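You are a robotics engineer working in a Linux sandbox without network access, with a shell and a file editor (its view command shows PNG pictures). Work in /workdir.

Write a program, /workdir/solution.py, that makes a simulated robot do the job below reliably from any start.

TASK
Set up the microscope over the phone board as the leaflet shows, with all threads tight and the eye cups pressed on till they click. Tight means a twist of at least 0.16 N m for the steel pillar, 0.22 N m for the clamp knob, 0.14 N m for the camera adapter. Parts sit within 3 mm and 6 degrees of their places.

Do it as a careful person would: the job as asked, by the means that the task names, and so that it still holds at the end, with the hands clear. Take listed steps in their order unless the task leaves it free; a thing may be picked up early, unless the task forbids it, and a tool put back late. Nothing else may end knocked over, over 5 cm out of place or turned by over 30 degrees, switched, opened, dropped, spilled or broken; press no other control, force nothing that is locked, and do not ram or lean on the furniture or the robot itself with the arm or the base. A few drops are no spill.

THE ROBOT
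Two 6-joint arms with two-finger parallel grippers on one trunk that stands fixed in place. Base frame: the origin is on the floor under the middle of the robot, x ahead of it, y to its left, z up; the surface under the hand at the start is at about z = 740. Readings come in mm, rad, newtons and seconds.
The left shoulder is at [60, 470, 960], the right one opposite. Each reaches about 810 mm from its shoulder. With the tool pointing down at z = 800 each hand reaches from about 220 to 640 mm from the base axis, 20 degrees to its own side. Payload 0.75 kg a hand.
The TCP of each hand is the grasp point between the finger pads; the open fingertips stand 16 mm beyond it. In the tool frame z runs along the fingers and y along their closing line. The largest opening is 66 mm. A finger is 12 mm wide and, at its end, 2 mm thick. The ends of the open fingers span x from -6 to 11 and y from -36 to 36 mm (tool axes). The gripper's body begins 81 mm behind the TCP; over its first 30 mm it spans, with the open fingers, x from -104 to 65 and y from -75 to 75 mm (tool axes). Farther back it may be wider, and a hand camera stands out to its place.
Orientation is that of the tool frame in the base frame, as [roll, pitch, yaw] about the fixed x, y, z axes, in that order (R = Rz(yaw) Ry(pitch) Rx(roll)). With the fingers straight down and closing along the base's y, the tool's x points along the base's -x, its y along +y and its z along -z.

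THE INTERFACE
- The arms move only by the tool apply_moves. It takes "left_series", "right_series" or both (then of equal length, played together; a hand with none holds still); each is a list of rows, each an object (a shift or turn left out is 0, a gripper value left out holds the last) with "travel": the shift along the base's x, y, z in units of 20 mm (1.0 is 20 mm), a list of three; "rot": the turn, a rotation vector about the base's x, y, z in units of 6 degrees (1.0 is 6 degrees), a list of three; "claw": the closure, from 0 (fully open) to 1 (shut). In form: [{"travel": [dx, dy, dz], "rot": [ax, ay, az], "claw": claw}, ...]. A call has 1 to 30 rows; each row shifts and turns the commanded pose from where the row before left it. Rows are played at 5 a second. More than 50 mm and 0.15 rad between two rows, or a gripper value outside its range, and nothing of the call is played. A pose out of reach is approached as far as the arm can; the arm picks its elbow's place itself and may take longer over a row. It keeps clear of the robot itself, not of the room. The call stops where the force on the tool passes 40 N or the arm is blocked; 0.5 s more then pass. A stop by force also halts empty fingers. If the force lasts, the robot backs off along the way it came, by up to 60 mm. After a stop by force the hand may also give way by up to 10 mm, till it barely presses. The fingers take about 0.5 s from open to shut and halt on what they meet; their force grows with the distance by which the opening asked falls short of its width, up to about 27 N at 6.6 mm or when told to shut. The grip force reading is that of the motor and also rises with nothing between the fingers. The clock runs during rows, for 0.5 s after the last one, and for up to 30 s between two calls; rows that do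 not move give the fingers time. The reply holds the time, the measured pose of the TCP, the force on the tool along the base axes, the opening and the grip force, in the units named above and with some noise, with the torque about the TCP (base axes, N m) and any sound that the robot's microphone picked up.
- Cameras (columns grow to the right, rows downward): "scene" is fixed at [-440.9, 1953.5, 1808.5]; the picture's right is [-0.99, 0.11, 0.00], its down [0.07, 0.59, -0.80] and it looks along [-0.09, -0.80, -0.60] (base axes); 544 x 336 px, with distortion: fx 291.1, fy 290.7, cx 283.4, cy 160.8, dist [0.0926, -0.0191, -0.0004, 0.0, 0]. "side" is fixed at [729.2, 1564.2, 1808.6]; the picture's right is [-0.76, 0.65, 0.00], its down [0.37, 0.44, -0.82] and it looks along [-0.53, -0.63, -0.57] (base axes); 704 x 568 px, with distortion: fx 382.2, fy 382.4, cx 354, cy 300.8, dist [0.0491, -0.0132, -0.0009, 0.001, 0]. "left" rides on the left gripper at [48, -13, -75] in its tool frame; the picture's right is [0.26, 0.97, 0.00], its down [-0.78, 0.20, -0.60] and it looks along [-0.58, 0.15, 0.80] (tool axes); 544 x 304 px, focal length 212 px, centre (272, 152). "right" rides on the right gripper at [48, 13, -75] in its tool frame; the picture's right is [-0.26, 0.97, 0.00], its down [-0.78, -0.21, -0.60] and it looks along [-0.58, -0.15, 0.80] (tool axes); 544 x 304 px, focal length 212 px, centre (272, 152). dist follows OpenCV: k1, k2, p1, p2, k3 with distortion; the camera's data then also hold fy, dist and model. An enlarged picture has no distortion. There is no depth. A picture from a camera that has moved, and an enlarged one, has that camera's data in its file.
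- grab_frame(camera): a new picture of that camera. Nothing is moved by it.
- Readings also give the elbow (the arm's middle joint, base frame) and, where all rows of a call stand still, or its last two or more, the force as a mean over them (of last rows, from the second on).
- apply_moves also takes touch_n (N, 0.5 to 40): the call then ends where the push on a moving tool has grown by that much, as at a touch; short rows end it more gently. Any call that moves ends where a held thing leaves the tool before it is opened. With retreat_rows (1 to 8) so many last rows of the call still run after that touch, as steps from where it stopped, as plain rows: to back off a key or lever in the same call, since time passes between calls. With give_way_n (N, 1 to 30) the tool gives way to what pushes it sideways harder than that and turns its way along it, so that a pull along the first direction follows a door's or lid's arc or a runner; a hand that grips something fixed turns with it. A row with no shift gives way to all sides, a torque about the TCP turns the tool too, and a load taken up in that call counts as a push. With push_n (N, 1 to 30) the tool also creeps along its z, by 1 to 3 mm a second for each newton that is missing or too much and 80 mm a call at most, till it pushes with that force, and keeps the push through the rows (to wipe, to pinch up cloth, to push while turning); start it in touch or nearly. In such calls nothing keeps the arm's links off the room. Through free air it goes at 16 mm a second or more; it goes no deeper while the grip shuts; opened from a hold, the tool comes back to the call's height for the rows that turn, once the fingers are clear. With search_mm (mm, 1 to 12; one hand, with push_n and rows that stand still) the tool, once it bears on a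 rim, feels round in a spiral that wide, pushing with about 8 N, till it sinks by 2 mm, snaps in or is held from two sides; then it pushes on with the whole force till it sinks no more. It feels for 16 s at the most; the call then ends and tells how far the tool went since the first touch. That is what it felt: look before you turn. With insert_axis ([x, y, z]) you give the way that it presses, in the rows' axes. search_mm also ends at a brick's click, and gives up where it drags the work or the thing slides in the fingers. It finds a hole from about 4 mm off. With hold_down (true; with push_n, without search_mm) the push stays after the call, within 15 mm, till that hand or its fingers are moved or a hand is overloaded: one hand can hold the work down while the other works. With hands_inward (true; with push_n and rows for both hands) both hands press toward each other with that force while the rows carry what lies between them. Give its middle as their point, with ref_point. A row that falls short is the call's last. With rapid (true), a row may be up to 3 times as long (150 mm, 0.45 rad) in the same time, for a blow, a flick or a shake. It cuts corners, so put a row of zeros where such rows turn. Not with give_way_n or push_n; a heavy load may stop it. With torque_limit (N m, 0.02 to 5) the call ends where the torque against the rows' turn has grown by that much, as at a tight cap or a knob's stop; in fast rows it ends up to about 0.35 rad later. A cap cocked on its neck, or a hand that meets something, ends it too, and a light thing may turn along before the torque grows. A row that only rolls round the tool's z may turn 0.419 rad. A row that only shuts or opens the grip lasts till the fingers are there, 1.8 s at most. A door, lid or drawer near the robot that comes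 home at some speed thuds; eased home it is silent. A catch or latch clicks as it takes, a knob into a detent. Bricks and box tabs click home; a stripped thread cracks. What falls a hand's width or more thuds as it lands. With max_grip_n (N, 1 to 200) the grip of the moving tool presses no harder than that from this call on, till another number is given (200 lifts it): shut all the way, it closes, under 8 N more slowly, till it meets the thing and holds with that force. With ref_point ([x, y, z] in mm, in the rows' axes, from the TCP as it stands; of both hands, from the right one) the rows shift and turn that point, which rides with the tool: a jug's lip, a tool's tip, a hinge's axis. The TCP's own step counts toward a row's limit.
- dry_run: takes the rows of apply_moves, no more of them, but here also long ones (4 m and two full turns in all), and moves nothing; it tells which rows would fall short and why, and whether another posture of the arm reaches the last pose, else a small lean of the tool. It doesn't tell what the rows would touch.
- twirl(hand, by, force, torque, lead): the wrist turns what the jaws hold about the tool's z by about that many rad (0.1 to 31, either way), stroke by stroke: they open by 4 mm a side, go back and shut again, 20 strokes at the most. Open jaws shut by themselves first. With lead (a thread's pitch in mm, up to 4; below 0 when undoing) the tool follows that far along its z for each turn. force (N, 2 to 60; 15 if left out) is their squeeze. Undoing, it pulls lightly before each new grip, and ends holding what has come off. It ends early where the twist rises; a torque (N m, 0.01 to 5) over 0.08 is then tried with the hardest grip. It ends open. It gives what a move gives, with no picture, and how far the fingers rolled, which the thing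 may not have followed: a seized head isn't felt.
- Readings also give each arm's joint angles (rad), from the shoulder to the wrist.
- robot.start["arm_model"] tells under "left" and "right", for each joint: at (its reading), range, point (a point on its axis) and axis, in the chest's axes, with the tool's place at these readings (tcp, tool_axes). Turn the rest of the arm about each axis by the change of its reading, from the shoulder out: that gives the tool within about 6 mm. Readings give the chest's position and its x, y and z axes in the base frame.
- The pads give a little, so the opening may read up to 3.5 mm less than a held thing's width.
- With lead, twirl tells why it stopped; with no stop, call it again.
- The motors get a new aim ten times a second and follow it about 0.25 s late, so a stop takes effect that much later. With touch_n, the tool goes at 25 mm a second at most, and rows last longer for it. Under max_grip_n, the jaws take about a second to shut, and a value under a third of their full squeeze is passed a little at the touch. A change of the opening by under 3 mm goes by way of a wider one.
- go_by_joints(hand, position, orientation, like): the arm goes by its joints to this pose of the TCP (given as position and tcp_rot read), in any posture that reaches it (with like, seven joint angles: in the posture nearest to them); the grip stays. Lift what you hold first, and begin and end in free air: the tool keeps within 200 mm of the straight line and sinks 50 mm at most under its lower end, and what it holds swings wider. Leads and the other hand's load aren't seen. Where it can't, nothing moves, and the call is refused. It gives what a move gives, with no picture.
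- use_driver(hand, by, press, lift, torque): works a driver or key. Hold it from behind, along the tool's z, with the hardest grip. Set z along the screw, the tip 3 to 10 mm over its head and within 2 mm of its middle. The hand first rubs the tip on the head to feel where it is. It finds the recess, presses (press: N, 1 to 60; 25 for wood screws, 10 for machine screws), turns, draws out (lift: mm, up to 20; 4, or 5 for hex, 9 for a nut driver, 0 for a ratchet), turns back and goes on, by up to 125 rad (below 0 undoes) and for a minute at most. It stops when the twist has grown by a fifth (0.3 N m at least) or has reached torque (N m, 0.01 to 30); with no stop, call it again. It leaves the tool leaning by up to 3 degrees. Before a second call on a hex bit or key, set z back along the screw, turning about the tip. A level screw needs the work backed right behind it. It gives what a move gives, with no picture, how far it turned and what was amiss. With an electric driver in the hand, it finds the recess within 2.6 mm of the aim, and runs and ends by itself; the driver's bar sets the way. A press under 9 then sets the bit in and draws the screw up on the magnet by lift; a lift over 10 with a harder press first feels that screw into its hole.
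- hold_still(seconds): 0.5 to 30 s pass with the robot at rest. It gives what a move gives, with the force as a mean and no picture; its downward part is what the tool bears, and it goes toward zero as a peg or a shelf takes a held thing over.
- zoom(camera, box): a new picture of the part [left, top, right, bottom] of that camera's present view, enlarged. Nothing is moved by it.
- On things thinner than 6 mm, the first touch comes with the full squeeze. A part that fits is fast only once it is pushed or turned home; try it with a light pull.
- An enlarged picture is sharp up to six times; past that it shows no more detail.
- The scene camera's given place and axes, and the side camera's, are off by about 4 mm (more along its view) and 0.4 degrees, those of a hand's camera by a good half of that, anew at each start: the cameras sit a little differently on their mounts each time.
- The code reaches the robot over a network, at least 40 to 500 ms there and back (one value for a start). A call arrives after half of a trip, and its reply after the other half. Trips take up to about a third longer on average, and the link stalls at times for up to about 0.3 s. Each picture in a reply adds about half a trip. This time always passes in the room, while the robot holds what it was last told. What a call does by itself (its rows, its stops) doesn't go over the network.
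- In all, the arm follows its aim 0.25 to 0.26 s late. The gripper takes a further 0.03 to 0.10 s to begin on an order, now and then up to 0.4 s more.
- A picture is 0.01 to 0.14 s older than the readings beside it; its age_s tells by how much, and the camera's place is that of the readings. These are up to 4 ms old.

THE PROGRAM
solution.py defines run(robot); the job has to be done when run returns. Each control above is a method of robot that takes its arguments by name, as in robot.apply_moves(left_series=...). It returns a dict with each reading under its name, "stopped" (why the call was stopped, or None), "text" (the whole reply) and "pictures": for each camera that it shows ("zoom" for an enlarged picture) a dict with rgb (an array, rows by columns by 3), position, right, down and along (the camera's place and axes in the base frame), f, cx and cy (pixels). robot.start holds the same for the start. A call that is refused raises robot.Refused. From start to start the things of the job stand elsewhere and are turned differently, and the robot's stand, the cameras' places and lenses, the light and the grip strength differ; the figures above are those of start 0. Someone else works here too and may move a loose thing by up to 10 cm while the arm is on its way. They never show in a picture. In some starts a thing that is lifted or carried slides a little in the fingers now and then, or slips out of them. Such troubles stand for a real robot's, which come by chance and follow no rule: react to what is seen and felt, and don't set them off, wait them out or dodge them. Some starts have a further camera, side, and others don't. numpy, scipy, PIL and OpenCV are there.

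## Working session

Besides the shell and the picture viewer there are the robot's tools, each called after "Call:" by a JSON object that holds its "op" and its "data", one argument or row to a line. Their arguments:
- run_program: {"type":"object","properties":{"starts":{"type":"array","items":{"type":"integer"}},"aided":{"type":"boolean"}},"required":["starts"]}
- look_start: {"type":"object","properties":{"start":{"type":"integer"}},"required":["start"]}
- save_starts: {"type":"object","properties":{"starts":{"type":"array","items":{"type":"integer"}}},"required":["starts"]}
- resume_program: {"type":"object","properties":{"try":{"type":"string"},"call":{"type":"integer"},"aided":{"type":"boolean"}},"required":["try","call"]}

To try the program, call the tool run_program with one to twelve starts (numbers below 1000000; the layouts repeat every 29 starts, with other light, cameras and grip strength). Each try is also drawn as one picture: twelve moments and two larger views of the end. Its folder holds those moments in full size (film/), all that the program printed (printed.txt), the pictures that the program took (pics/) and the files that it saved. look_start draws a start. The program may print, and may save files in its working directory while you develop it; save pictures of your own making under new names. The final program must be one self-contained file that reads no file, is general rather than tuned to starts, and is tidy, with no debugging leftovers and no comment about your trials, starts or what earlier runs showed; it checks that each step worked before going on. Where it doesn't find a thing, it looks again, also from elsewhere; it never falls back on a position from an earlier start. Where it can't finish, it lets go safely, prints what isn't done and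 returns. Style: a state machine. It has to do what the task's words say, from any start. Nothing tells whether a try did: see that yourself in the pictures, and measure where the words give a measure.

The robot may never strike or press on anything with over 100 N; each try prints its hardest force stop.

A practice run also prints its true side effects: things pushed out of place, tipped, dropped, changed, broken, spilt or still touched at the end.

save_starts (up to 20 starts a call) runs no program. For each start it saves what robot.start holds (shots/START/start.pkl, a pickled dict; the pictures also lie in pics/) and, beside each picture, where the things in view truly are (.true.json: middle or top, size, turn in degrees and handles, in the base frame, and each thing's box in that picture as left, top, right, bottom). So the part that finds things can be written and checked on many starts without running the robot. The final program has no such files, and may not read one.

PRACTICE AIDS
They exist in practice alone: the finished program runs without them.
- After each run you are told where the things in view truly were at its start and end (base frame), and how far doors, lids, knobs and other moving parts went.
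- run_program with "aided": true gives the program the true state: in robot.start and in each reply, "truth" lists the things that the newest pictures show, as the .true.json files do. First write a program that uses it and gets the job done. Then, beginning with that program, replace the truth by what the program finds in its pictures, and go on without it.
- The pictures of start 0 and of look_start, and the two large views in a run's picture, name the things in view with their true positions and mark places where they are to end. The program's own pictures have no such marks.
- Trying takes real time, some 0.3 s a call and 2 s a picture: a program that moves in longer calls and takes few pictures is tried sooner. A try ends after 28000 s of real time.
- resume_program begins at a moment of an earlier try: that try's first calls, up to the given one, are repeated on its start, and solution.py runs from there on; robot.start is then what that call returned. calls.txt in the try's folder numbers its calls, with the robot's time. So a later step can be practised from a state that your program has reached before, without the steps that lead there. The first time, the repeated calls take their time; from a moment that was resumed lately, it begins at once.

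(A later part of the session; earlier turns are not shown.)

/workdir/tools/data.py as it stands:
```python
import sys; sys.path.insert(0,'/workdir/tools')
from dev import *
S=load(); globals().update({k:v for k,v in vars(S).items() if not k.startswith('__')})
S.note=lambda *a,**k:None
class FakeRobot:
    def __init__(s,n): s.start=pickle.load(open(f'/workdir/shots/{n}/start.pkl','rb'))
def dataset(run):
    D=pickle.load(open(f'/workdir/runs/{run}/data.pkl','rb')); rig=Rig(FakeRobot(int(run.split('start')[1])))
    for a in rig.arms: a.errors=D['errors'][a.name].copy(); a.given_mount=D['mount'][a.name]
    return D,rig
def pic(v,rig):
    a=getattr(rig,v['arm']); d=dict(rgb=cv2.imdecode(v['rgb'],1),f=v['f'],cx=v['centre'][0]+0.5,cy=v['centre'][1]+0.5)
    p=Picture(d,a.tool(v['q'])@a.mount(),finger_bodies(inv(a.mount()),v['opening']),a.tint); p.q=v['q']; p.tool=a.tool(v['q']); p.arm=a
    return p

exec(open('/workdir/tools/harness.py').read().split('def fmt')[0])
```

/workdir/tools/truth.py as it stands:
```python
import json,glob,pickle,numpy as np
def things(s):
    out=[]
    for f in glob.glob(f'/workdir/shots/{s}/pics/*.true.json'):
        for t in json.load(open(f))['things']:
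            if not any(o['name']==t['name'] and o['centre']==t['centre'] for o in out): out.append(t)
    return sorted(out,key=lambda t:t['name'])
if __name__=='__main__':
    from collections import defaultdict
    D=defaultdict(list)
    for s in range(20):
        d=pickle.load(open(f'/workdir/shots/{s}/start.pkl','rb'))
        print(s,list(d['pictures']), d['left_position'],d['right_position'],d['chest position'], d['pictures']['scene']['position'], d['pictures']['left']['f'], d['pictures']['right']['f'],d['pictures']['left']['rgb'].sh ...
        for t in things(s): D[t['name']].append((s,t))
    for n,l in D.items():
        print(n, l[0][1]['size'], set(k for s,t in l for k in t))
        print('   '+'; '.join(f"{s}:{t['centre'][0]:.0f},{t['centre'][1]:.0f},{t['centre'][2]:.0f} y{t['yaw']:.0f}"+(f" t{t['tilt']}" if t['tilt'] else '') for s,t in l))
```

```bash
cd /workdir && cat src/40_arm.py src/50_scene.py
```

```text
# --------------------------------------------------------------------------
# One arm: kinematics, the errors of its readings, and joint-level moves
# --------------------------------------------------------------------------

UPPER_ARM, FOREARM, HAND = np.array([59.55, 0, 300.0]), 300.0, 199.74
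LOWEST = np.array([-3.0, -1.7, 0.48, -2.95, 0.14, -2.98])
HIGHEST = np.array([3.0, 1.235, 2.75, 2.95, 1.95, 2.98])
FRICTION = np.array([4.7, 12.5, 6.0, 2.0, 2.5, 1.7]) / 1000
SOFTNESS = np.array([20.0, 3.3, 3.3, 18.0, 15.0, 60.0]) / 1000
JOINT_AXES = (2, 1, 1, 2, 1, 2)
LINKS = np.array([EYE, EYE, pose(p=UPPER_ARM), shift(0, 0, FOREARM), EYE, EYE, shift(0, 0, HAND)])
LEVERS = np.array([600.0, 600.0, 450.0, 150.0, 220.0, 90.0])
CAMERA, FRAME = np.array([47.7, -12.6, -75.0]), np.array([544.0, 304.0])


class Trouble(Exception):
    """A step did not go as planned; it may be tried again."""


class Blocked(Trouble):
    """A move was stopped on its way."""


def link_frames(q):
    """Frames of the six joints and of the tool, seen from the shoulder (q may hold many postures)."""
    steps = np.tile(LINKS, q.shape[:-1] + (1, 1, 1))
    cos, sin = np.cos(q), np.sin(q)
    for k, axis in enumerate(JOINT_AXES):
        i, j = (axis + 1) % 3, (axis + 2) % 3
        steps[..., k, i, i] = steps[..., k, j, j] = cos[..., k]
        steps[..., k, j, i], steps[..., k, i, j] = sin[..., k], -sin[..., k]
    return list(itertools.accumulate((steps[..., k, :, :] for k in range(7)), np.matmul))


def jacobian(q):
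    frames = link_frames(q)
    axes = np.array([T[:3, k] for T, k in zip(frames, JOINT_AXES)])
    levers = frames[6][:3, 3] - np.array([T[:3, 3] for T in frames[:6]])
    return np.vstack([np.cross(axes, levers).T, axes.T])


def joint_solution(T):
    """Joints for one or many tool poses seen from the shoulder, with the wrist bent forward."""
    wrist = T[..., :3, 3] - HAND * T[..., :3, 2]
    x, y, z = wrist[..., 0], wrist[..., 1], wrist[..., 2]
    upper, lean = norm(UPPER_ARM), np.arctan2(UPPER_ARM[0], UPPER_ARM[2])
    elbow = np.arccos(np.clip((x * x + y * y + z * z - upper ** 2 - FOREARM ** 2) / (2 * upper * FOREARM), -1, 1))
    q = np.zeros(T.shape[:-2] + (6,))
    q[..., 0], q[..., 2] = np.arctan2(y, x), elbow + lean
    q[..., 1] = (np.arctan2(np.hypot(x, y), z) - lean
                 - np.arctan2(FOREARM * np.sin(elbow), upper + FOREARM * np.cos(elbow)))
    M = np.swapaxes(link_frames(q)[2][..., :3, :3], -1, -2) @ T[..., :3, :3]
    q[..., 3] = np.arctan2(M[..., 1, 2], M[..., 0, 2])
    q[..., 4] = np.arccos(np.clip(M[..., 2, 2], -1, 1))
    q[..., 5] = np.arctan2(M[..., 2, 1], -M[..., 2, 0])
    return q


def leeway(q):
    """How far each posture is from the nearest joint limit or singular pose, in rad."""
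    return (np.minimum(q - LOWEST, HIGHEST - q) * (1, 3, 1, 1, 1, 1)).min(-1)


def sag(q):
    """How far the arm's own weight turns each joint beyond its aim."""
    upper = np.sin(q[1] + 0.196)
    fore, hand = np.sin(q[1] + q[2]), link_frames(q)[6][:3, 2] @ (np.cos(q[0]), np.sin(q[0]), 0)
    elbow = 0.0098 * fore + 0.0012 * hand
    return np.array([0, 0.017 * upper + elbow, elbow, 0, 0.002 * hand, 0])


class Arm:
    def __init__(self, rig, name, side):
        self.rig, self.name = rig, name
        self.shoulder = np.array([60.0, 470.0 * side, 960.0])
        self.signs = np.array([-side, 1, 1, -side, 1, -side])
        self.errors = np.zeros(15)
        self.read(rig.robot.start)
        first = rig.robot.start["pictures"][name]
        self.given_mount = pose((inv(self.read_tool) @ camera_pose(first))[:3, :3], CAMERA * (1, side, 1))
        self.given_shift = (camera_pose(first) - self.read_tool @ self.given_mount)[:3, 3]
        self.tint = Picture(first, camera_pose(first), finger_bodies(inv(self.mount()), self.opening)).table_tint()
        self.aim = self.goal = self.q
        self.trim = np.zeros(6)
        self.claw, self.held, self.parked = OPEN, None, False
        self.home = self.solve(shift(300, 430 * side, 1080) @ turn_y(np.pi))

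    def read(self, reply):
        self.read_tool = pose(Rotation.from_euler("xyz", reply[self.name + "_tcp_rot"]).as_matrix(),
                              reply[self.name + "_position"])
        self.q = joint_solution(pose(p=-self.shoulder) @ self.read_tool)
        self.opening, self.grip = reply[self.name + "_grip_width"], reply[self.name + "_grip_force"]
        self.force = np.array(reply.get(self.name + "_mean force", reply[self.name + "_wrist_force"]))
        self.moment = np.array(reply[self.name + "_moment"])

    def tool(self, q=None, errors=None):
        """The tool's true pose at these joint readings."""
        errors = self.errors if errors is None else errors
        return pose(p=self.shoulder + errors[6:9]) @ link_frames((self.q if q is None else q) + errors[:6])[6]

    def mount(self, errors=None):
        return self.given_mount @ nudge((self.errors if errors is None else errors)[9:])

    def solve(self, T):
        """Joint readings at which the tool is truly at T."""
        return wrap(joint_solution(pose(p=-self.shoulder - self.errors[6:9]) @ T) - self.errors[:6])

    def balls(self, postures, opening, load=None):
        """For each posture, balls (x, y, z, radius) that fill the hand, its load and the forearm."""
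        frames = link_frames(postures + self.errors[:6])
        finger = FINGER_BALLS + (0, opening / 2, 0, 0)
        hand = [finger, finger * (1, -1, 1, 1), PALM_BALLS, np.r_[apply(self.given_mount, (0, 0, -10)), 21]]
        hand = np.vstack(hand + ([] if load is None else [load]))
        groups = [(frames[6], hand), (frames[2], FOREARM_BALLS)]
        middles = [b[:, :3] @ np.swapaxes(T[:, :3, :3], 1, 2) + T[:, None, :3, 3] for T, b in groups]
        radii = np.r_[hand[:, 3], FOREARM_BALLS[:, 3]]
        return np.concatenate(middles, 1) + self.shoulder + self.errors[6:9], radii

    def camera(self, q=None):
        return self.tool(q) @ self.mount()

    def line(self, A, B, step=8.0):
        """Joints along the straight way from A to B, or None where there is no such way."""
        change = offset(A, B)
        count = int(max(norm(change[:3]) / step, norm(change[3:]) / 0.05)) + 2
        path = self.solve(np.array([between(A, B, t) for t in np.linspace(0, 1, count)]))
        return path if leeway(path).min() > -0.06 and abs(np.diff(path, axis=0)).max() < 0.5 else None

    @staticmethod
    def timed(path, speed):
        """One posture for each row along the path, easing in and out (speed in mm/s)."""
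        dense = np.vstack([path[0]] + [np.linspace(a, b, int(abs(b - a).max() / 0.04) + 2)[1:]
                                       for a, b in zip(path, path[1:])])
        tools = link_frames(dense)[6]
        turns = Rotation.from_matrix(tools[1:, :3, :3] @ np.swapaxes(tools[:-1, :3, :3], 1, 2)).magnitude()
        rows = np.max([np.linalg.norm(np.diff(tools[:, :3, 3], axis=0), axis=1) / min(speed / 5, 38),
                       turns / min(speed / 500, 0.115), abs(np.diff(dense, axis=0)).max(1) / 0.2], axis=0) + 1e-9
        marks = np.r_[0, np.cumsum(rows)]
        count = int(marks[-1] + 1) + (2 if marks[-1] > 1.5 else 0)
        pace = np.minimum(np.minimum(np.arange(count) + 1, count - np.arange(count)) * 0.34, 1)
        times = np.cumsum(pace) / pace.sum() * marks[-1]
        return list(np.array([np.interp(times, marks, column) for column in dense.T]).T)

    def give(self, q, force, at):
        """How far a force (N, base axes) at a point of the tool frame turns each joint."""
        lever = link_frames(q)[6][:3, :3] @ at
        return SOFTNESS * (jacobian(q).T @ np.r_[force, np.cross(lever, force)]) / 1000

    def follow(self, postures, opening=None, push=None, **options):
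        """Plays one posture a row. Each joint is aimed off by its sag and, while it has to move, by its
        friction; `push` is a force that the held part is to press with."""
        self.claw = self.claw if opening is None else opening
        load = (0, 0, 0), (0, 0, 0)
        if self.held:
            load = -self.held.weight * UP, apply(self.held.T, self.held.thing.shape.middle)
        rest, friction = self.q, FRICTION * (1 + 0.055 * norm(load[0]))
        for first in range(0, len(postures), 30):
            rows, before = [], link_frames(self.aim)[6]
            for q in postures[first:first + 30]:
                way = np.sign(q - rest) * (abs(q - rest) * LEVERS > 0.4)
                rest, self.goal, pressing = np.where(way, q, rest), q, 0
                if push is not None:
                    pressing = self.give(q, push, self.held.T[:3, 3])
                    way = np.where(abs(pressing) > FRICTION / 4, np.sign(pressing), way)
                self.aim = rest - sag(q) - self.give(q, *load) + friction * way + pressing + self.trim
                after = link_frames(self.aim)[6]
                rows.append({"travel": ((after - before)[:3, 3] / 20).tolist(),
                             "rot": (rotvec(after[:3, :3] @ before[:3, :3].T) / (6 * DEG)).tolist(),
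                             "claw": float(np.clip(1 - self.claw / OPEN, 0, 1))})
                before = after
            reply = self.rig.call("apply_moves", **{self.name + "_series": rows}, **options)
            log_move(self, way, load, push, len(rows))  # DEV
            if reply["stopped"] or any("reach" in key for key in reply):
                self.goal, self.aim = self.q, self.q - sag(self.q) - self.give(self.q, *load)
                raise Blocked(f"the {self.name} arm was stopped: {reply['stopped']}")

    def fingers(self, *openings):
        """Works the fingers while the arm stays where it is."""
        for opening in openings:
            self.follow([self.q], opening)

    def travel(self, corners, speed=190.0, **options):
        corners, self.trim = [self.goal] + list(corners), np.zeros(6)
        self.follow([q for pair in zip(corners, corners[1:]) for q in self.timed(pair, speed)], **options)

    def slide(self, T, speed=60.0, **options):
        path = self.line(self.tool(self.goal), T)
        if path is None:
            raise Trouble(f"the {self.name} arm cannot go straight on")
        self.follow(self.timed(path, speed), **options)

    def settle(self, miss, limit, tries=4):
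        """Aims at the goal again, in free air, till miss(tool) is under the limit."""
        for _ in range(tries):
            if miss(self.tool()) < limit:
                break
            self.correct(0.25)
            self.follow([self.goal])

    def correct(self, share):
        self.trim = np.clip(self.trim + share * (self.goal - self.q), -0.008, 0.008)

    def sync(self):
        """Rows are relative, so the robot's command drifts off the aim; its own joint move brings it back."""
        T = pose(p=self.shoulder) @ link_frames(self.aim)[6]
        with contextlib.suppress(Trouble):
            self.rig.call("go_by_joints", hand=self.name, position=T[:3, 3].tolist(),
                          orientation=Rotation.from_matrix(T[:3, :3]).as_euler("xyz").tolist(),
                          like=np.insert(self.aim * self.signs, 2, 0).tolist())
        log_move(self, None, None, None, 0)  # DEV

    def snap(self, points=None, box=None):
        """A picture of this hand's camera, enlarged round the given points or to a box of pixels."""
        if points is not None:
            local = apply(inv(self.camera()), points)
            pixels = self.rig.lens * local[:, :2] / np.maximum(local[:, 2:], 10) + FRAME / 2
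            low, high = np.clip(pixels.min(0), 0, FRAME), np.clip(pixels.max(0), 0, FRAME)
            half = FRAME / 2 * np.clip(((high - low) / FRAME).max(), 0.2, 1)
            middle = np.clip((low + high) / 2, half, FRAME - half)
            box = np.r_[middle - half, middle + half].tolist()
        if box is None:
            data = self.rig.call("grab_frame", camera=self.name)["pictures"][self.name]
        else:
            data = self.rig.call("zoom", camera=self.name, box=box)["pictures"]["zoom"]
        q = joint_solution(pose(p=-self.shoulder - self.given_shift) @ camera_pose(data) @ inv(self.given_mount))
        picture = Picture(data, self.camera(q), finger_bodies(inv(self.mount()), self.opening), self.tint)
        picture.q, picture.tool = q, self.tool(q)
        return picture


def camera_pose(data):
    u, _, v = np.linalg.svd(np.array([data["right"], data["down"], data["along"]], float).T)
    return pose(u @ v, data["position"])


class Rig:
    """The robot with its two arms and its latest readings."""

    def __init__(self, robot):
        self.robot, self.lens, self.clicks = robot, robot.start["pictures"]["right"]["f"], 0
        self.right, self.left = Arm(self, "right", -1), Arm(self, "left", 1)
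        self.arms = [self.right, self.left]

    def blank(self, T, blockers, rows=304):
        """A picture without content, for telling what a hand's camera would show."""
        return Picture({"rgb": np.zeros((rows, 544, 3), np.uint8), "f": self.lens, "cx": 272, "cy": 152}, T, blockers)

    def call(self, tool, **arguments):
        try:
            reply = getattr(self.robot, tool)(**arguments)
        except self.robot.Refused as reason:
            raise Trouble(f"{tool} was refused: {reason}") from None
        for arm in self.arms:
            if arm.name + "_position" in reply:
                arm.read(reply)
        self.clicks += "snap" in reply["text"] or "click" in reply["text"]
        return reply


# --------------------------------------------------------------------------
# The scene: what stands where, and ways through it
# --------------------------------------------------------------------------

class Thing(Body):
    """A part of the kit or another known thing. Once mounted, it has the pose `seat` on its `host`."""

    def __init__(self, name, T):
        super().__init__(SHAPES[name], T)
        self.name, self.host, self.seat = name, None, None
        self.turned, self.twists = 0.0, []

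    def chain(self):
        return [self] + (self.host.chain() if self.host else [])


def block(low, high, T=EYE):
    """A space that the arms keep out of."""
    return Body(Shape(1e4).box(low, high, GREY).done(), T)


class Scene:
    FAR = 50.0

    def __init__(self):
        self.base, self.things, self.blocks = None, [], []
        self.trunk = block((-300, -560, 0), (180, 560, 832))
        for y in (470, -470):
            self.trunk.shape.lathe([(100, 832, 940, GREY)], shift(60, y, 0))
        self.random = np.random.default_rng(1)

    def named(self, name):
        return [thing for thing in self.things if thing.name == name]

    def mount(self, thing, host, seat):
        thing.host, thing.seat = host, seat
        for each in sorted(self.things, key=lambda t: len(t.chain())):
            if each.host:
                each.T = each.host.T @ each.seat

    def stand(self):
        """The base and all that is mounted on it, hosts first."""
        return sorted((t for t in self.things if t.chain()[-1] is self.base), key=lambda t: len(t.chain()))

    def follow(self, thing, change):
        """Lets a part of the stand take as much of a small change as its seat allows."""
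        slides = thing.name in ("base", "stage mat", "phone board", "brass washer")
        step = nudge(change * (slides, slides, 0, 0, 0, thing.name not in ROUND))
        thing.T = thing.T @ step
        self.mount(thing, thing.host, thing.host and thing.seat @ step)

    def slide(self, change, point, share):
        """Moves the base over the table by a share of what a change of pose does at a point."""
        moved = pose(p=point + share * (apply(change, point) - point) * (1, 1, 0))
        moved = moved @ turn_z(share * heading(change)) @ pose(p=-point)
        self.base.T = moved @ self.base.T
        self.mount(self.base, None, None)

    def obstacles(self, *without):
        return [self.trunk] + self.blocks + [t for t in self.things if not any(t is w for w in without)]

    def gaps(self, middles, radii, bodies):
        """The least distance of each row of balls to the table and to each of the bodies."""
        radii = np.broadcast_to(radii, middles.shape[:-1])
        gaps = [(middles[..., 2] - radii).min(-1) - TABLE]
        low, high = middles.min((0, 1)) - radii.max() - self.FAR, middles.max((0, 1)) + radii.max() + self.FAR
        for body in bodies:
            if norm(body.middle - np.clip(body.middle, low, high)) < body.shape.size:
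                near = ((middles - body.middle) ** 2).sum(-1) < (body.shape.size + radii + self.FAR) ** 2
                gap = np.full(radii.shape, self.FAR)
                gap[near] = body.shape.distance(apply(inv(body.T), middles[near])) - radii[near]
                gaps.append(gap.min(-1))
        return np.minimum(gaps, self.FAR)

    def room(self, arm, postures, opening=None):
        """For each posture, the free space round the arm and what it holds."""
        load = arm.held and arm.held.balls()
        middles, radii = arm.balls(np.atleast_2d(postures), arm.opening if opening is None else opening, load)
        return self.gaps(middles, radii, self.obstacles(arm.held and arm.held.thing)).min(0)

    def route(self, arm, target, opening=None, margin=22.0):
        """Corners of a free way in joint space from where the arm is to the target."""
        start, opening = arm.goal, max(arm.opening, opening or 0)
        ends = np.array([start, target])
        tight = self.room(arm, ends, opening) - 1.5

        def length(a, b):
            return np.linalg.norm((a - b) * LEVERS, axis=-1)

        def free(a, b):
            way = np.linspace(a, b, int(length(a, b) / 12) + 2)
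            need = np.minimum((tight + growth * length(way[:, None], ends)).min(1), margin)
            return all((self.room(arm, way[part], opening) > need[part]).all()
                       for part in (slice(2, None, 6), slice(None)) if len(way[part]))

        def near(q, reach):
            steps = self.random.normal(size=(14, 6)) * (0.4, 0.4, 0.5, 0.5, 0.5, 0.5) + (0, -0.7, 0, 0, 0, 0)
            exits = arm.solve(np.array([arm.tool(q) @ shift(0, 0, -250 * reach), shift(0, 0, 250 * reach) @ arm.tool(q)]))
            options = np.vstack([exits[abs(exits - q).max(1) < 1], q + reach * steps])
            return [v for v in np.clip(options, LOWEST + 0.1, HIGHEST - 0.1) if free(q, v)]

        for growth in (0.12, 0.05, 0.01):
            if free(start, target):
                return [target]
            firsts, lasts, tried = [start], [target], {(0, 0)}
            for reach in (0.15, 0.3, 0.5, 0.8, 0.4, 1.1):
                firsts, lasts = firsts + near(start, reach), lasts + near(target, reach)
                pairs = sorted(set(itertools.product(range(len(firsts)), range(len(lasts)))) - tried,
                               key=lambda p: (length(start, firsts[p[0]]) + length(firsts[p[0]], lasts[p[1]])
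                                              + length(lasts[p[1]], target)))
                for i, j in pairs[::max(1, len(pairs) // 40)]:
                    tried.add((i, j))
                    if free(firsts[i], lasts[j]):
                        return [firsts[i]] * (i > 0) + [lasts[j]] * (j > 0) + [target]
        raise Trouble(f"there is no free way for the {arm.name} arm")

    def go(self, arm, target, opening=None):
        """Takes the arm to a posture, once the other one is out of the way."""
        for other in arm.rig.arms:
            if other is not arm:
                self.park(other)
        arm.parked = False
        arm.travel(self.route(arm, target, opening), opening=opening)
        arm.sync()

    def park(self, arm):
        if not arm.parked:
            arm.travel(self.route(arm, arm.home))
            arm.sync()
            arm.parked = True

    def viewpoints(self, arm, point, near, far, opening, slant=50 * DEG, above=8 * DEG, margin=22.0):
        """Free postures from which the hand's camera has the point a little above its picture's middle."""
        count, draw = 4000, self.random.uniform
        angles = np.c_[draw(-np.pi, np.pi, count), np.pi - slant * np.sqrt(draw(0, 1, count)), draw(-np.pi, np.pi, count)]
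        cameras = np.tile(EYE, (count, 1, 1))
        cameras[:, :3, :3] = Rotation.from_euler("ZYZ", angles).as_matrix()
        cameras[:, :3, 3] = point - cameras[:, :3, 2] * draw(near, far, (count, 1))
        postures = arm.solve(cameras @ turn_x(-above) @ inv(arm.mount()))
        postures = postures[(leeway(postures) > 0.2) & (abs(postures[:, 3]) < 1.9) & (postures[:, 4] < 1.7)][:400]
        return postures[self.room(arm, postures, opening) > margin] if len(postures) else postures
```

```bash
cd /workdir && cat src/25_parts.py && cat tools/plansim.py
```

```text
# --------------------------------------------------------------------------
# The kit. Each part's frame is at the foot of its axis, turned as the
# leaflet shows it built in, with the operator toward -x.
# --------------------------------------------------------------------------

PLATE, STAGE_X, STUD_X, SOCKET_Y, SOCKET_FLOOR = 18.0, -15.0, 75.0, 66.0, 18.7
RING_X, PORT_X = -90.0, 12.4
TUBES = [shift(-42.6, y, 119.4) @ turn_y(-35 * DEG) for y in (31.2, -31.2)]
LAMP_HEAD = shift(0, 0, 69.3) @ turn_y(125 * DEG)


def add_rims(shape, frame, x, y, width, height, length, colour, weight):
    for side in (frame, frame @ turn_z(np.pi)):
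        shape.box((-x - width, y, 0), (x + width, y + width, height), colour, side, weight=weight, foot=1)
        for edge in (-x - width, x):
            shape.box((edge, y - length, 0), (edge + width, y, height), colour, side, weight=weight, foot=1,
                      hidden=(1,))


def add_socket(shape, frame, outer, inner, height, colour):
    shape.box((-outer, -outer, 0), (outer, outer, height), colour, frame, foot=1)
    shape.solids.pop()
    for side in range(4):
        T = frame @ turn_z(side * np.pi / 2)
        shape.hull(list(itertools.product((inner, outer), (-outer, outer), (0, height))), colour, T)


def base_shape():
    s = Shape(2.0).box((-107.5, -85, 0), (107.5, 85, PLATE), WHITE, corner=14, fillet=2, foot=0.2)
    add_rims(s, shift(STAGE_X, 0, PLATE), 28.7, 44.8, 3.0, 3.0, 22.6, BLACK, 0.6)
    for y in (SOCKET_Y, -SOCKET_Y):
        add_socket(s, shift(STAGE_X, y, PLATE), 9.1, 5.2, 16.0, BLACK)
    return s.lathe([(5, PLATE, PLATE + 11.7, METAL, 0, 1), (3.9, PLATE + 11.7, PLATE + 14.2, METAL)], shift(STUD_X, 0, 0), weight=0.5)


def mat_shape():
    s = Shape().box((-28, -44, 0), (28, 44, 8), CYAN, corner=3.8, fillet=0.6, foot=0.6)
    add_rims(s, shift(0, 0, 8), 13.6, 29.6, 2.0, 1.2, 13, CYAN, 0.15)
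    return s


def board_shape():
    s = Shape(1.2).box((-13, -29, 0), (13, 29, 3.2), GREEN, corner=1.5, foot=0.8)
    s.box((-11, 3.1, 3.2), (11, 25.3, 4.6), METAL, foot=1)
    return s.box((-6, -14, 3.2), (6, -2, 4.2), BLACK, weight=0.6)


def lamp_shape():
    s = Shape(1.0).box((-5, -5, 0), (5, 5, 19.3), METAL, fillet=0.2, foot=1)
    s.lathe([(6.9, 19.3, 67, BLACK)], foot=1).lathe([(10, -8.7, 17.4, BLACK, 4.5, 0.5)], LAMP_HEAD, foot=1)
    return s.mark(LAMP_HEAD, 8.5, 17.4, WHITE)


def arm_shape():
    s = Shape().lathe([(18, 0, 40, WHITE)], bore=10.2).lathe([(33.1, 0, 18, WHITE)], shift(RING_X, 0, 0), bore=25.1)
    s.box((-56, -16, 0), (-13, 16, 38), WHITE, fillet=2, weight=0.6)
    s.box((-64, -12, 0), (-55, 12, 17.9), WHITE, weight=0)
    for side in (1, -1):
        s.lathe([(15, 20, 34.7, BLACK, 1, 1)], shift(-37, 0, 20) @ turn_x(side * np.pi / 2), foot=1)
    return s


def head_shape():
    s = Shape().lathe([(24.8, 0, 44, BLACK, 2, 0), (29, 44, 52, WHITE)])
    s.hull([(x, side * y, z) for side in (1, -1) for x, y, z in (
        (26.5, 24, 55), (26.5, 24, 92.4), (-10, 24, 92.4), (-10, 24, 55), (-19.6, 14, 55), (-19.6, 14, 92.4))],
        WHITE, fillet=3.6, weight=0.3)
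    s.lathe([(12.9, 96, 110, BLACK), (5, 110, 115.7, METAL), (3.9, 115.7, 118.2, METAL)], shift(PORT_X, 0, 0))
    for tube in TUBES:
        s.lathe([(16, -59.5, -23.8, WHITE, 2, 0), (14.45, -23.8, 0, BLACK)], tube, bore=11.8, floor=-23)
    return s


def holder_shape():
    s = Shape(2.0).box((-20, -50, 0), (20, 50, 4), GREY, fillet=0.5)
    for y in (30, -30):
        add_socket(s, shift(0, y, 4), 9, 5.4, 14, GREY)
    return s


def leaflet_shape():
    return Shape(6.0).box((0, -210, 0), (4, 210, 297), WHITE, turn_y(27.5 * DEG), foot=1)


SHAPES = {name: shape.done() for name, shape in {
    "base": base_shape(),
    "stage mat": mat_shape(),
    "phone board": board_shape(),
    "spot lamp": lamp_shape(),
    "steel pillar": Shape().lathe([(20, 0, 8, METAL), (14, 8, 95.3, METAL), (9.95, 95.3, 159.3, METAL, 0, 1.3),
                                   (3.9, 159.3, 170.3, METAL), (3.1, 170.3, 173, METAL)]),
    "red collar": Shape(1.2).lathe([(18, 0, 25, RED)], bore=10.3),
    "focus arm": arm_shape(),
    "brass washer": Shape(1.2).lathe([(16, 0, 5, YELLOW)], bore=4.7),
    "clamp knob": Shape(1.2).lathe([(9.8, 0, 10.2, BLACK), (19.8, 10.2, 22, BLACK, 1.3, 1.3)]),
    "microscope head": head_shape(),
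    "camera adapter": Shape(1.2).lathe([(15, 0, 34, METAL)], bore=11.8, floor=14),
    "blue camera": Shape(1.2).lathe([(11.6, 0, 19, METAL, 2.5), (19, 19, 54, BLUE, 2, 2)]).mark(EYE, 14, 54, BLACK),
    "eyepiece": Shape(1.2).lathe([(11.6, 0, 21.5, METAL, 2.7), (15, 21.5, 35.7, BLACK, 1), (15, 35.7, 37.9, WHITE),
                                  (15, 37.9, 44, BLACK, 0, 0.5), (12.9, 44, 50, BLACK, 0, 1)]).mark(EYE, 9, 50, BLUE),
    "eye cup": Shape(1.2).lathe([(16.55, 0, 9, BLACK), (18, 9, 16, BLACK)], bore=13.25),
    "board rest": Shape(2.0).box((-30, -40, 0), (30, 40, 5.2), WHITE, corner=6, fillet=0.7).box(
        (-7, -20, 5.2), (7, 20, 12), BLACK, weight=0.5),
    "lamp holder": holder_shape(),
    "leaflet": leaflet_shape(),
}.items()}
PLAY = {"stage mat": spread(0.5, 0.2, 0.2, 0.8), "phone board": spread(0.8, 0.3, 0.3, 1.5),
        "spot lamp": spread(0.3, 0.3, 1, 1.5), "focus arm": spread(0.25, 0.3, 0.35, 1.5),
        "brass washer": spread(0.9, 0.3, 0.4, 0.01), "microscope head": spread(0.3, 0.4, 0.4, 2)}
SWIVELS = ("focus arm", "microscope head")
WEIGHTS = {"steel pillar": 7.5, "focus arm": 2.0, "microscope head": 4.0, "blue camera": 0.8}


# --------------------------------------------------------------------------
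# The gripper, in the tool frame
# --------------------------------------------------------------------------

OPEN, TIP = 66.0, 16.0
FINGER_SECTIONS = [(TIP, -1.3, 8.6, 0, 1.3), (-16, -12.3, 14.9, 2.8, 15.9), (-42, -21, 21, 5.1, 24),
                   (-48, -21, 29, 6, 23), (-58, -21, 29.5, 7, 23), (-81, -21, 22, 8, 21)]


def finger_shape(side):
    """The +y or -y finger when shut, from its cross-sections (z, x from, x to, y from, y to).
    Only the three edges of its end that a camera sees against the table are kept."""
    s = Shape(1.0)
    for sections, weight in ((FINGER_SECTIONS[:2], 1), (FINGER_SECTIONS[1:3], 0), (FINGER_SECTIONS[2:], 0)):
        s.hull([(x, side * y, z) for z, *spans in sections for x in spans[:2] for y in spans[2:]], BLACK, weight=weight)
    edges = s.done().edges
    x, y, z = ((edges[:, 6:9] + edges[:, 9:12]) * (1, side, 1)).T
    s.edges = edges[(edges[:, 2] > -15.5) & (((y < -0.5) & ((z > 0.7) | (x < -0.5))) | ((y > 0.5) & (x > 0.5)))]
    return s


FINGERS = {side: finger_shape(side) for side in (1, -1)}


def finger_bodies(tool, opening):
    return [Body(shape, tool @ shift(0, side * opening / 2, 0), margin=1.0) for side, shape in FINGERS.items()]


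def finger_balls():
    """Balls (x, y, z, radius) that fill the +y finger when shut."""
    balls, sections = [], np.array(FINGER_SECTIONS[::-1])
    for z in (14.8, 11.5, 7, 1, -6, -14, -24, -36, -50, -68):
        low, high, inner, outer = (np.interp(z, sections[:, 0], column) for column in sections.T[1:])
        radius = (outer - inner) / 2 + 0.2
        count = max(2, int((high - low) / (2 * radius + 2) + 0.8))
        balls += [(x, inner + radius, z, radius) for x in np.linspace(low + 0.8 * radius, high - 0.8 * radius, count)]
    return np.array(balls)


FINGER_BALLS = finger_balls()
PALM_BALLS = np.array([(x, y, -96, 21) for x in (-10, 12) for y in np.linspace(-60, 60, 7)]
                      + [(0, 0, -125, 33), (0, 0, -160, 37), (-45, 0, -135, 25), (-80, 0, -122, 33)], float)
FOREARM_BALLS = np.array([(0, 0, z, 45) for z in np.linspace(0, 300, 7)])
"""plansim.py LAYOUTS: plans all legs on the true layouts, without the robot"""
import sys; sys.path.insert(0,'/workdir/tools')
from data import *
from truth import things
def world(n,side=0):
    job=Job(FakeRobot(n)); sc=job.scene; out=[]
    for t in things(n):
        if t['name'] not in SHAPES: continue
        name=t['name']; c=np.array(t['centre']); yaw=t['yaw']*DEG+(np.pi/2 if name in('stage mat','phone board','focus arm','microscope head') else 0)
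        T=turn_z(yaw)@(LYING[side] if name=='spot lamp' else shift(0,0,12*(name=='phone board')))
        T=shift(*(c-apply(T,SHAPES[name].middle))[:2],TABLE)@T; out.append(Thing(name,T))
        if name=='phone board': out.append(Thing('board rest',T@shift(0,0,-12)))
    pts=np.vstack([apply(t.T,t.shape.patches[::5,:3])*(1,1,0)+(0,0,745) for t in out])
    best=[(518,-65),(455,-108),(520,-60),(515,-63),(520,-70),(520,-63),(516,-98),(520,-66),(470,-135),(462,-107),(500,-80),(474,-58),(505,-72),(518,-65),(466,-165),(518,-65),(467,-65),(518,-65),(467,-116),(516,-75)][n]
    sc.base=Thing('base',shift(*best,TABLE)); sc.things=[sc.base,Thing('leaflet',shift(max(best[0]+208,pts[abs(pts[:,1]-best[1]-65)<220,0].max()+20),best[1]+65,TABLE))]+out
    sc.blocks=[block((-200,best[1]-760,0),(1200,best[1]-557,1600))]
    cells=table_grid(18,(max(best[0]-270,185)+40,best[1]-520),(760,best[1]+480)).reshape(-1,3)
    job.bare=cells[sc.gaps(cells[:,None]+5*UP,0.0,sc.things)[1:].min(0)>36]
    for a in job.rig.arms: a.goal=a.home
    return job
def simulate(job,verbose=False):
    text=[]; last={}
    S.note=lambda *a,**k: last.update(a=a)
    while True:
        try:
            state=job.plan()
            if state=='clear': state=job.clear()
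            if state=="plan": continue
            if state=="align": job.alignments=9; continue
        except Trouble as e:
            t=job.step.thing=job.step.thing or [t for t in job.scene.named(job.step.name) if not t.host][0]; P=job.planner; text.append('FAIL(%s %s src %.0f tgt %.0f)'%(t.name,t.middle[:2].astype(int),P.costs(t,Place(t.T)).min(),P.costs(t,job.place_of(job.step)).min())); job.scene.mount(job.step.thing,job.place_of(job.step).host,job.step.seat); job.step.done=True; continue
        except (ValueError,IndexError): job.scene.things.append(Thing([s for s in job.steps if not s.done][0].name,shift(400,-300,TABLE))); continue
        if state=='finish': return text
        leg=job.leg; a=last['a']; extra=''
        if leg.target.twist:
            leg.arm.held=Grip(leg.thing,leg.hold,inv(leg.hold.T))
            try: leg.goal=leg.target.T@leg.put; s=Screwing(job.hands,leg); extra='/%d'%((s.high-s.low)/DEG)
            except Trouble: extra='/NONE'
            leg.arm.held=None
        text.append(('*' if 'aside for' in str(a) else '')+'%s:%s%d%s%s'%(leg.thing.name.split()[-1][:4],leg.arm.name[0],leg.hold.tilt,extra,'' if max(a[10],a[12])<5.5 else '(%.0f,%.0f)'%(a[10],a[12])))
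        if leg.target.host: job.scene.mount(leg.thing,leg.target.host,leg.target.seat)
        else: leg.thing.T=leg.target.T; job.scene.mount(leg.thing,None,None)
        job.step.done=leg.target.seat is job.step.seat
        if len(text)>60: return text+['LOOP']
if __name__=='__main__':
    for n in eval(sys.argv[1]):
        job=world(n); t=time.time(); text=simulate(job); print(n,job.scene.base.T[:2,3].astype(int),len(text),'%.0fs'%(time.time()-t),' '.join(text),flush=True)
```

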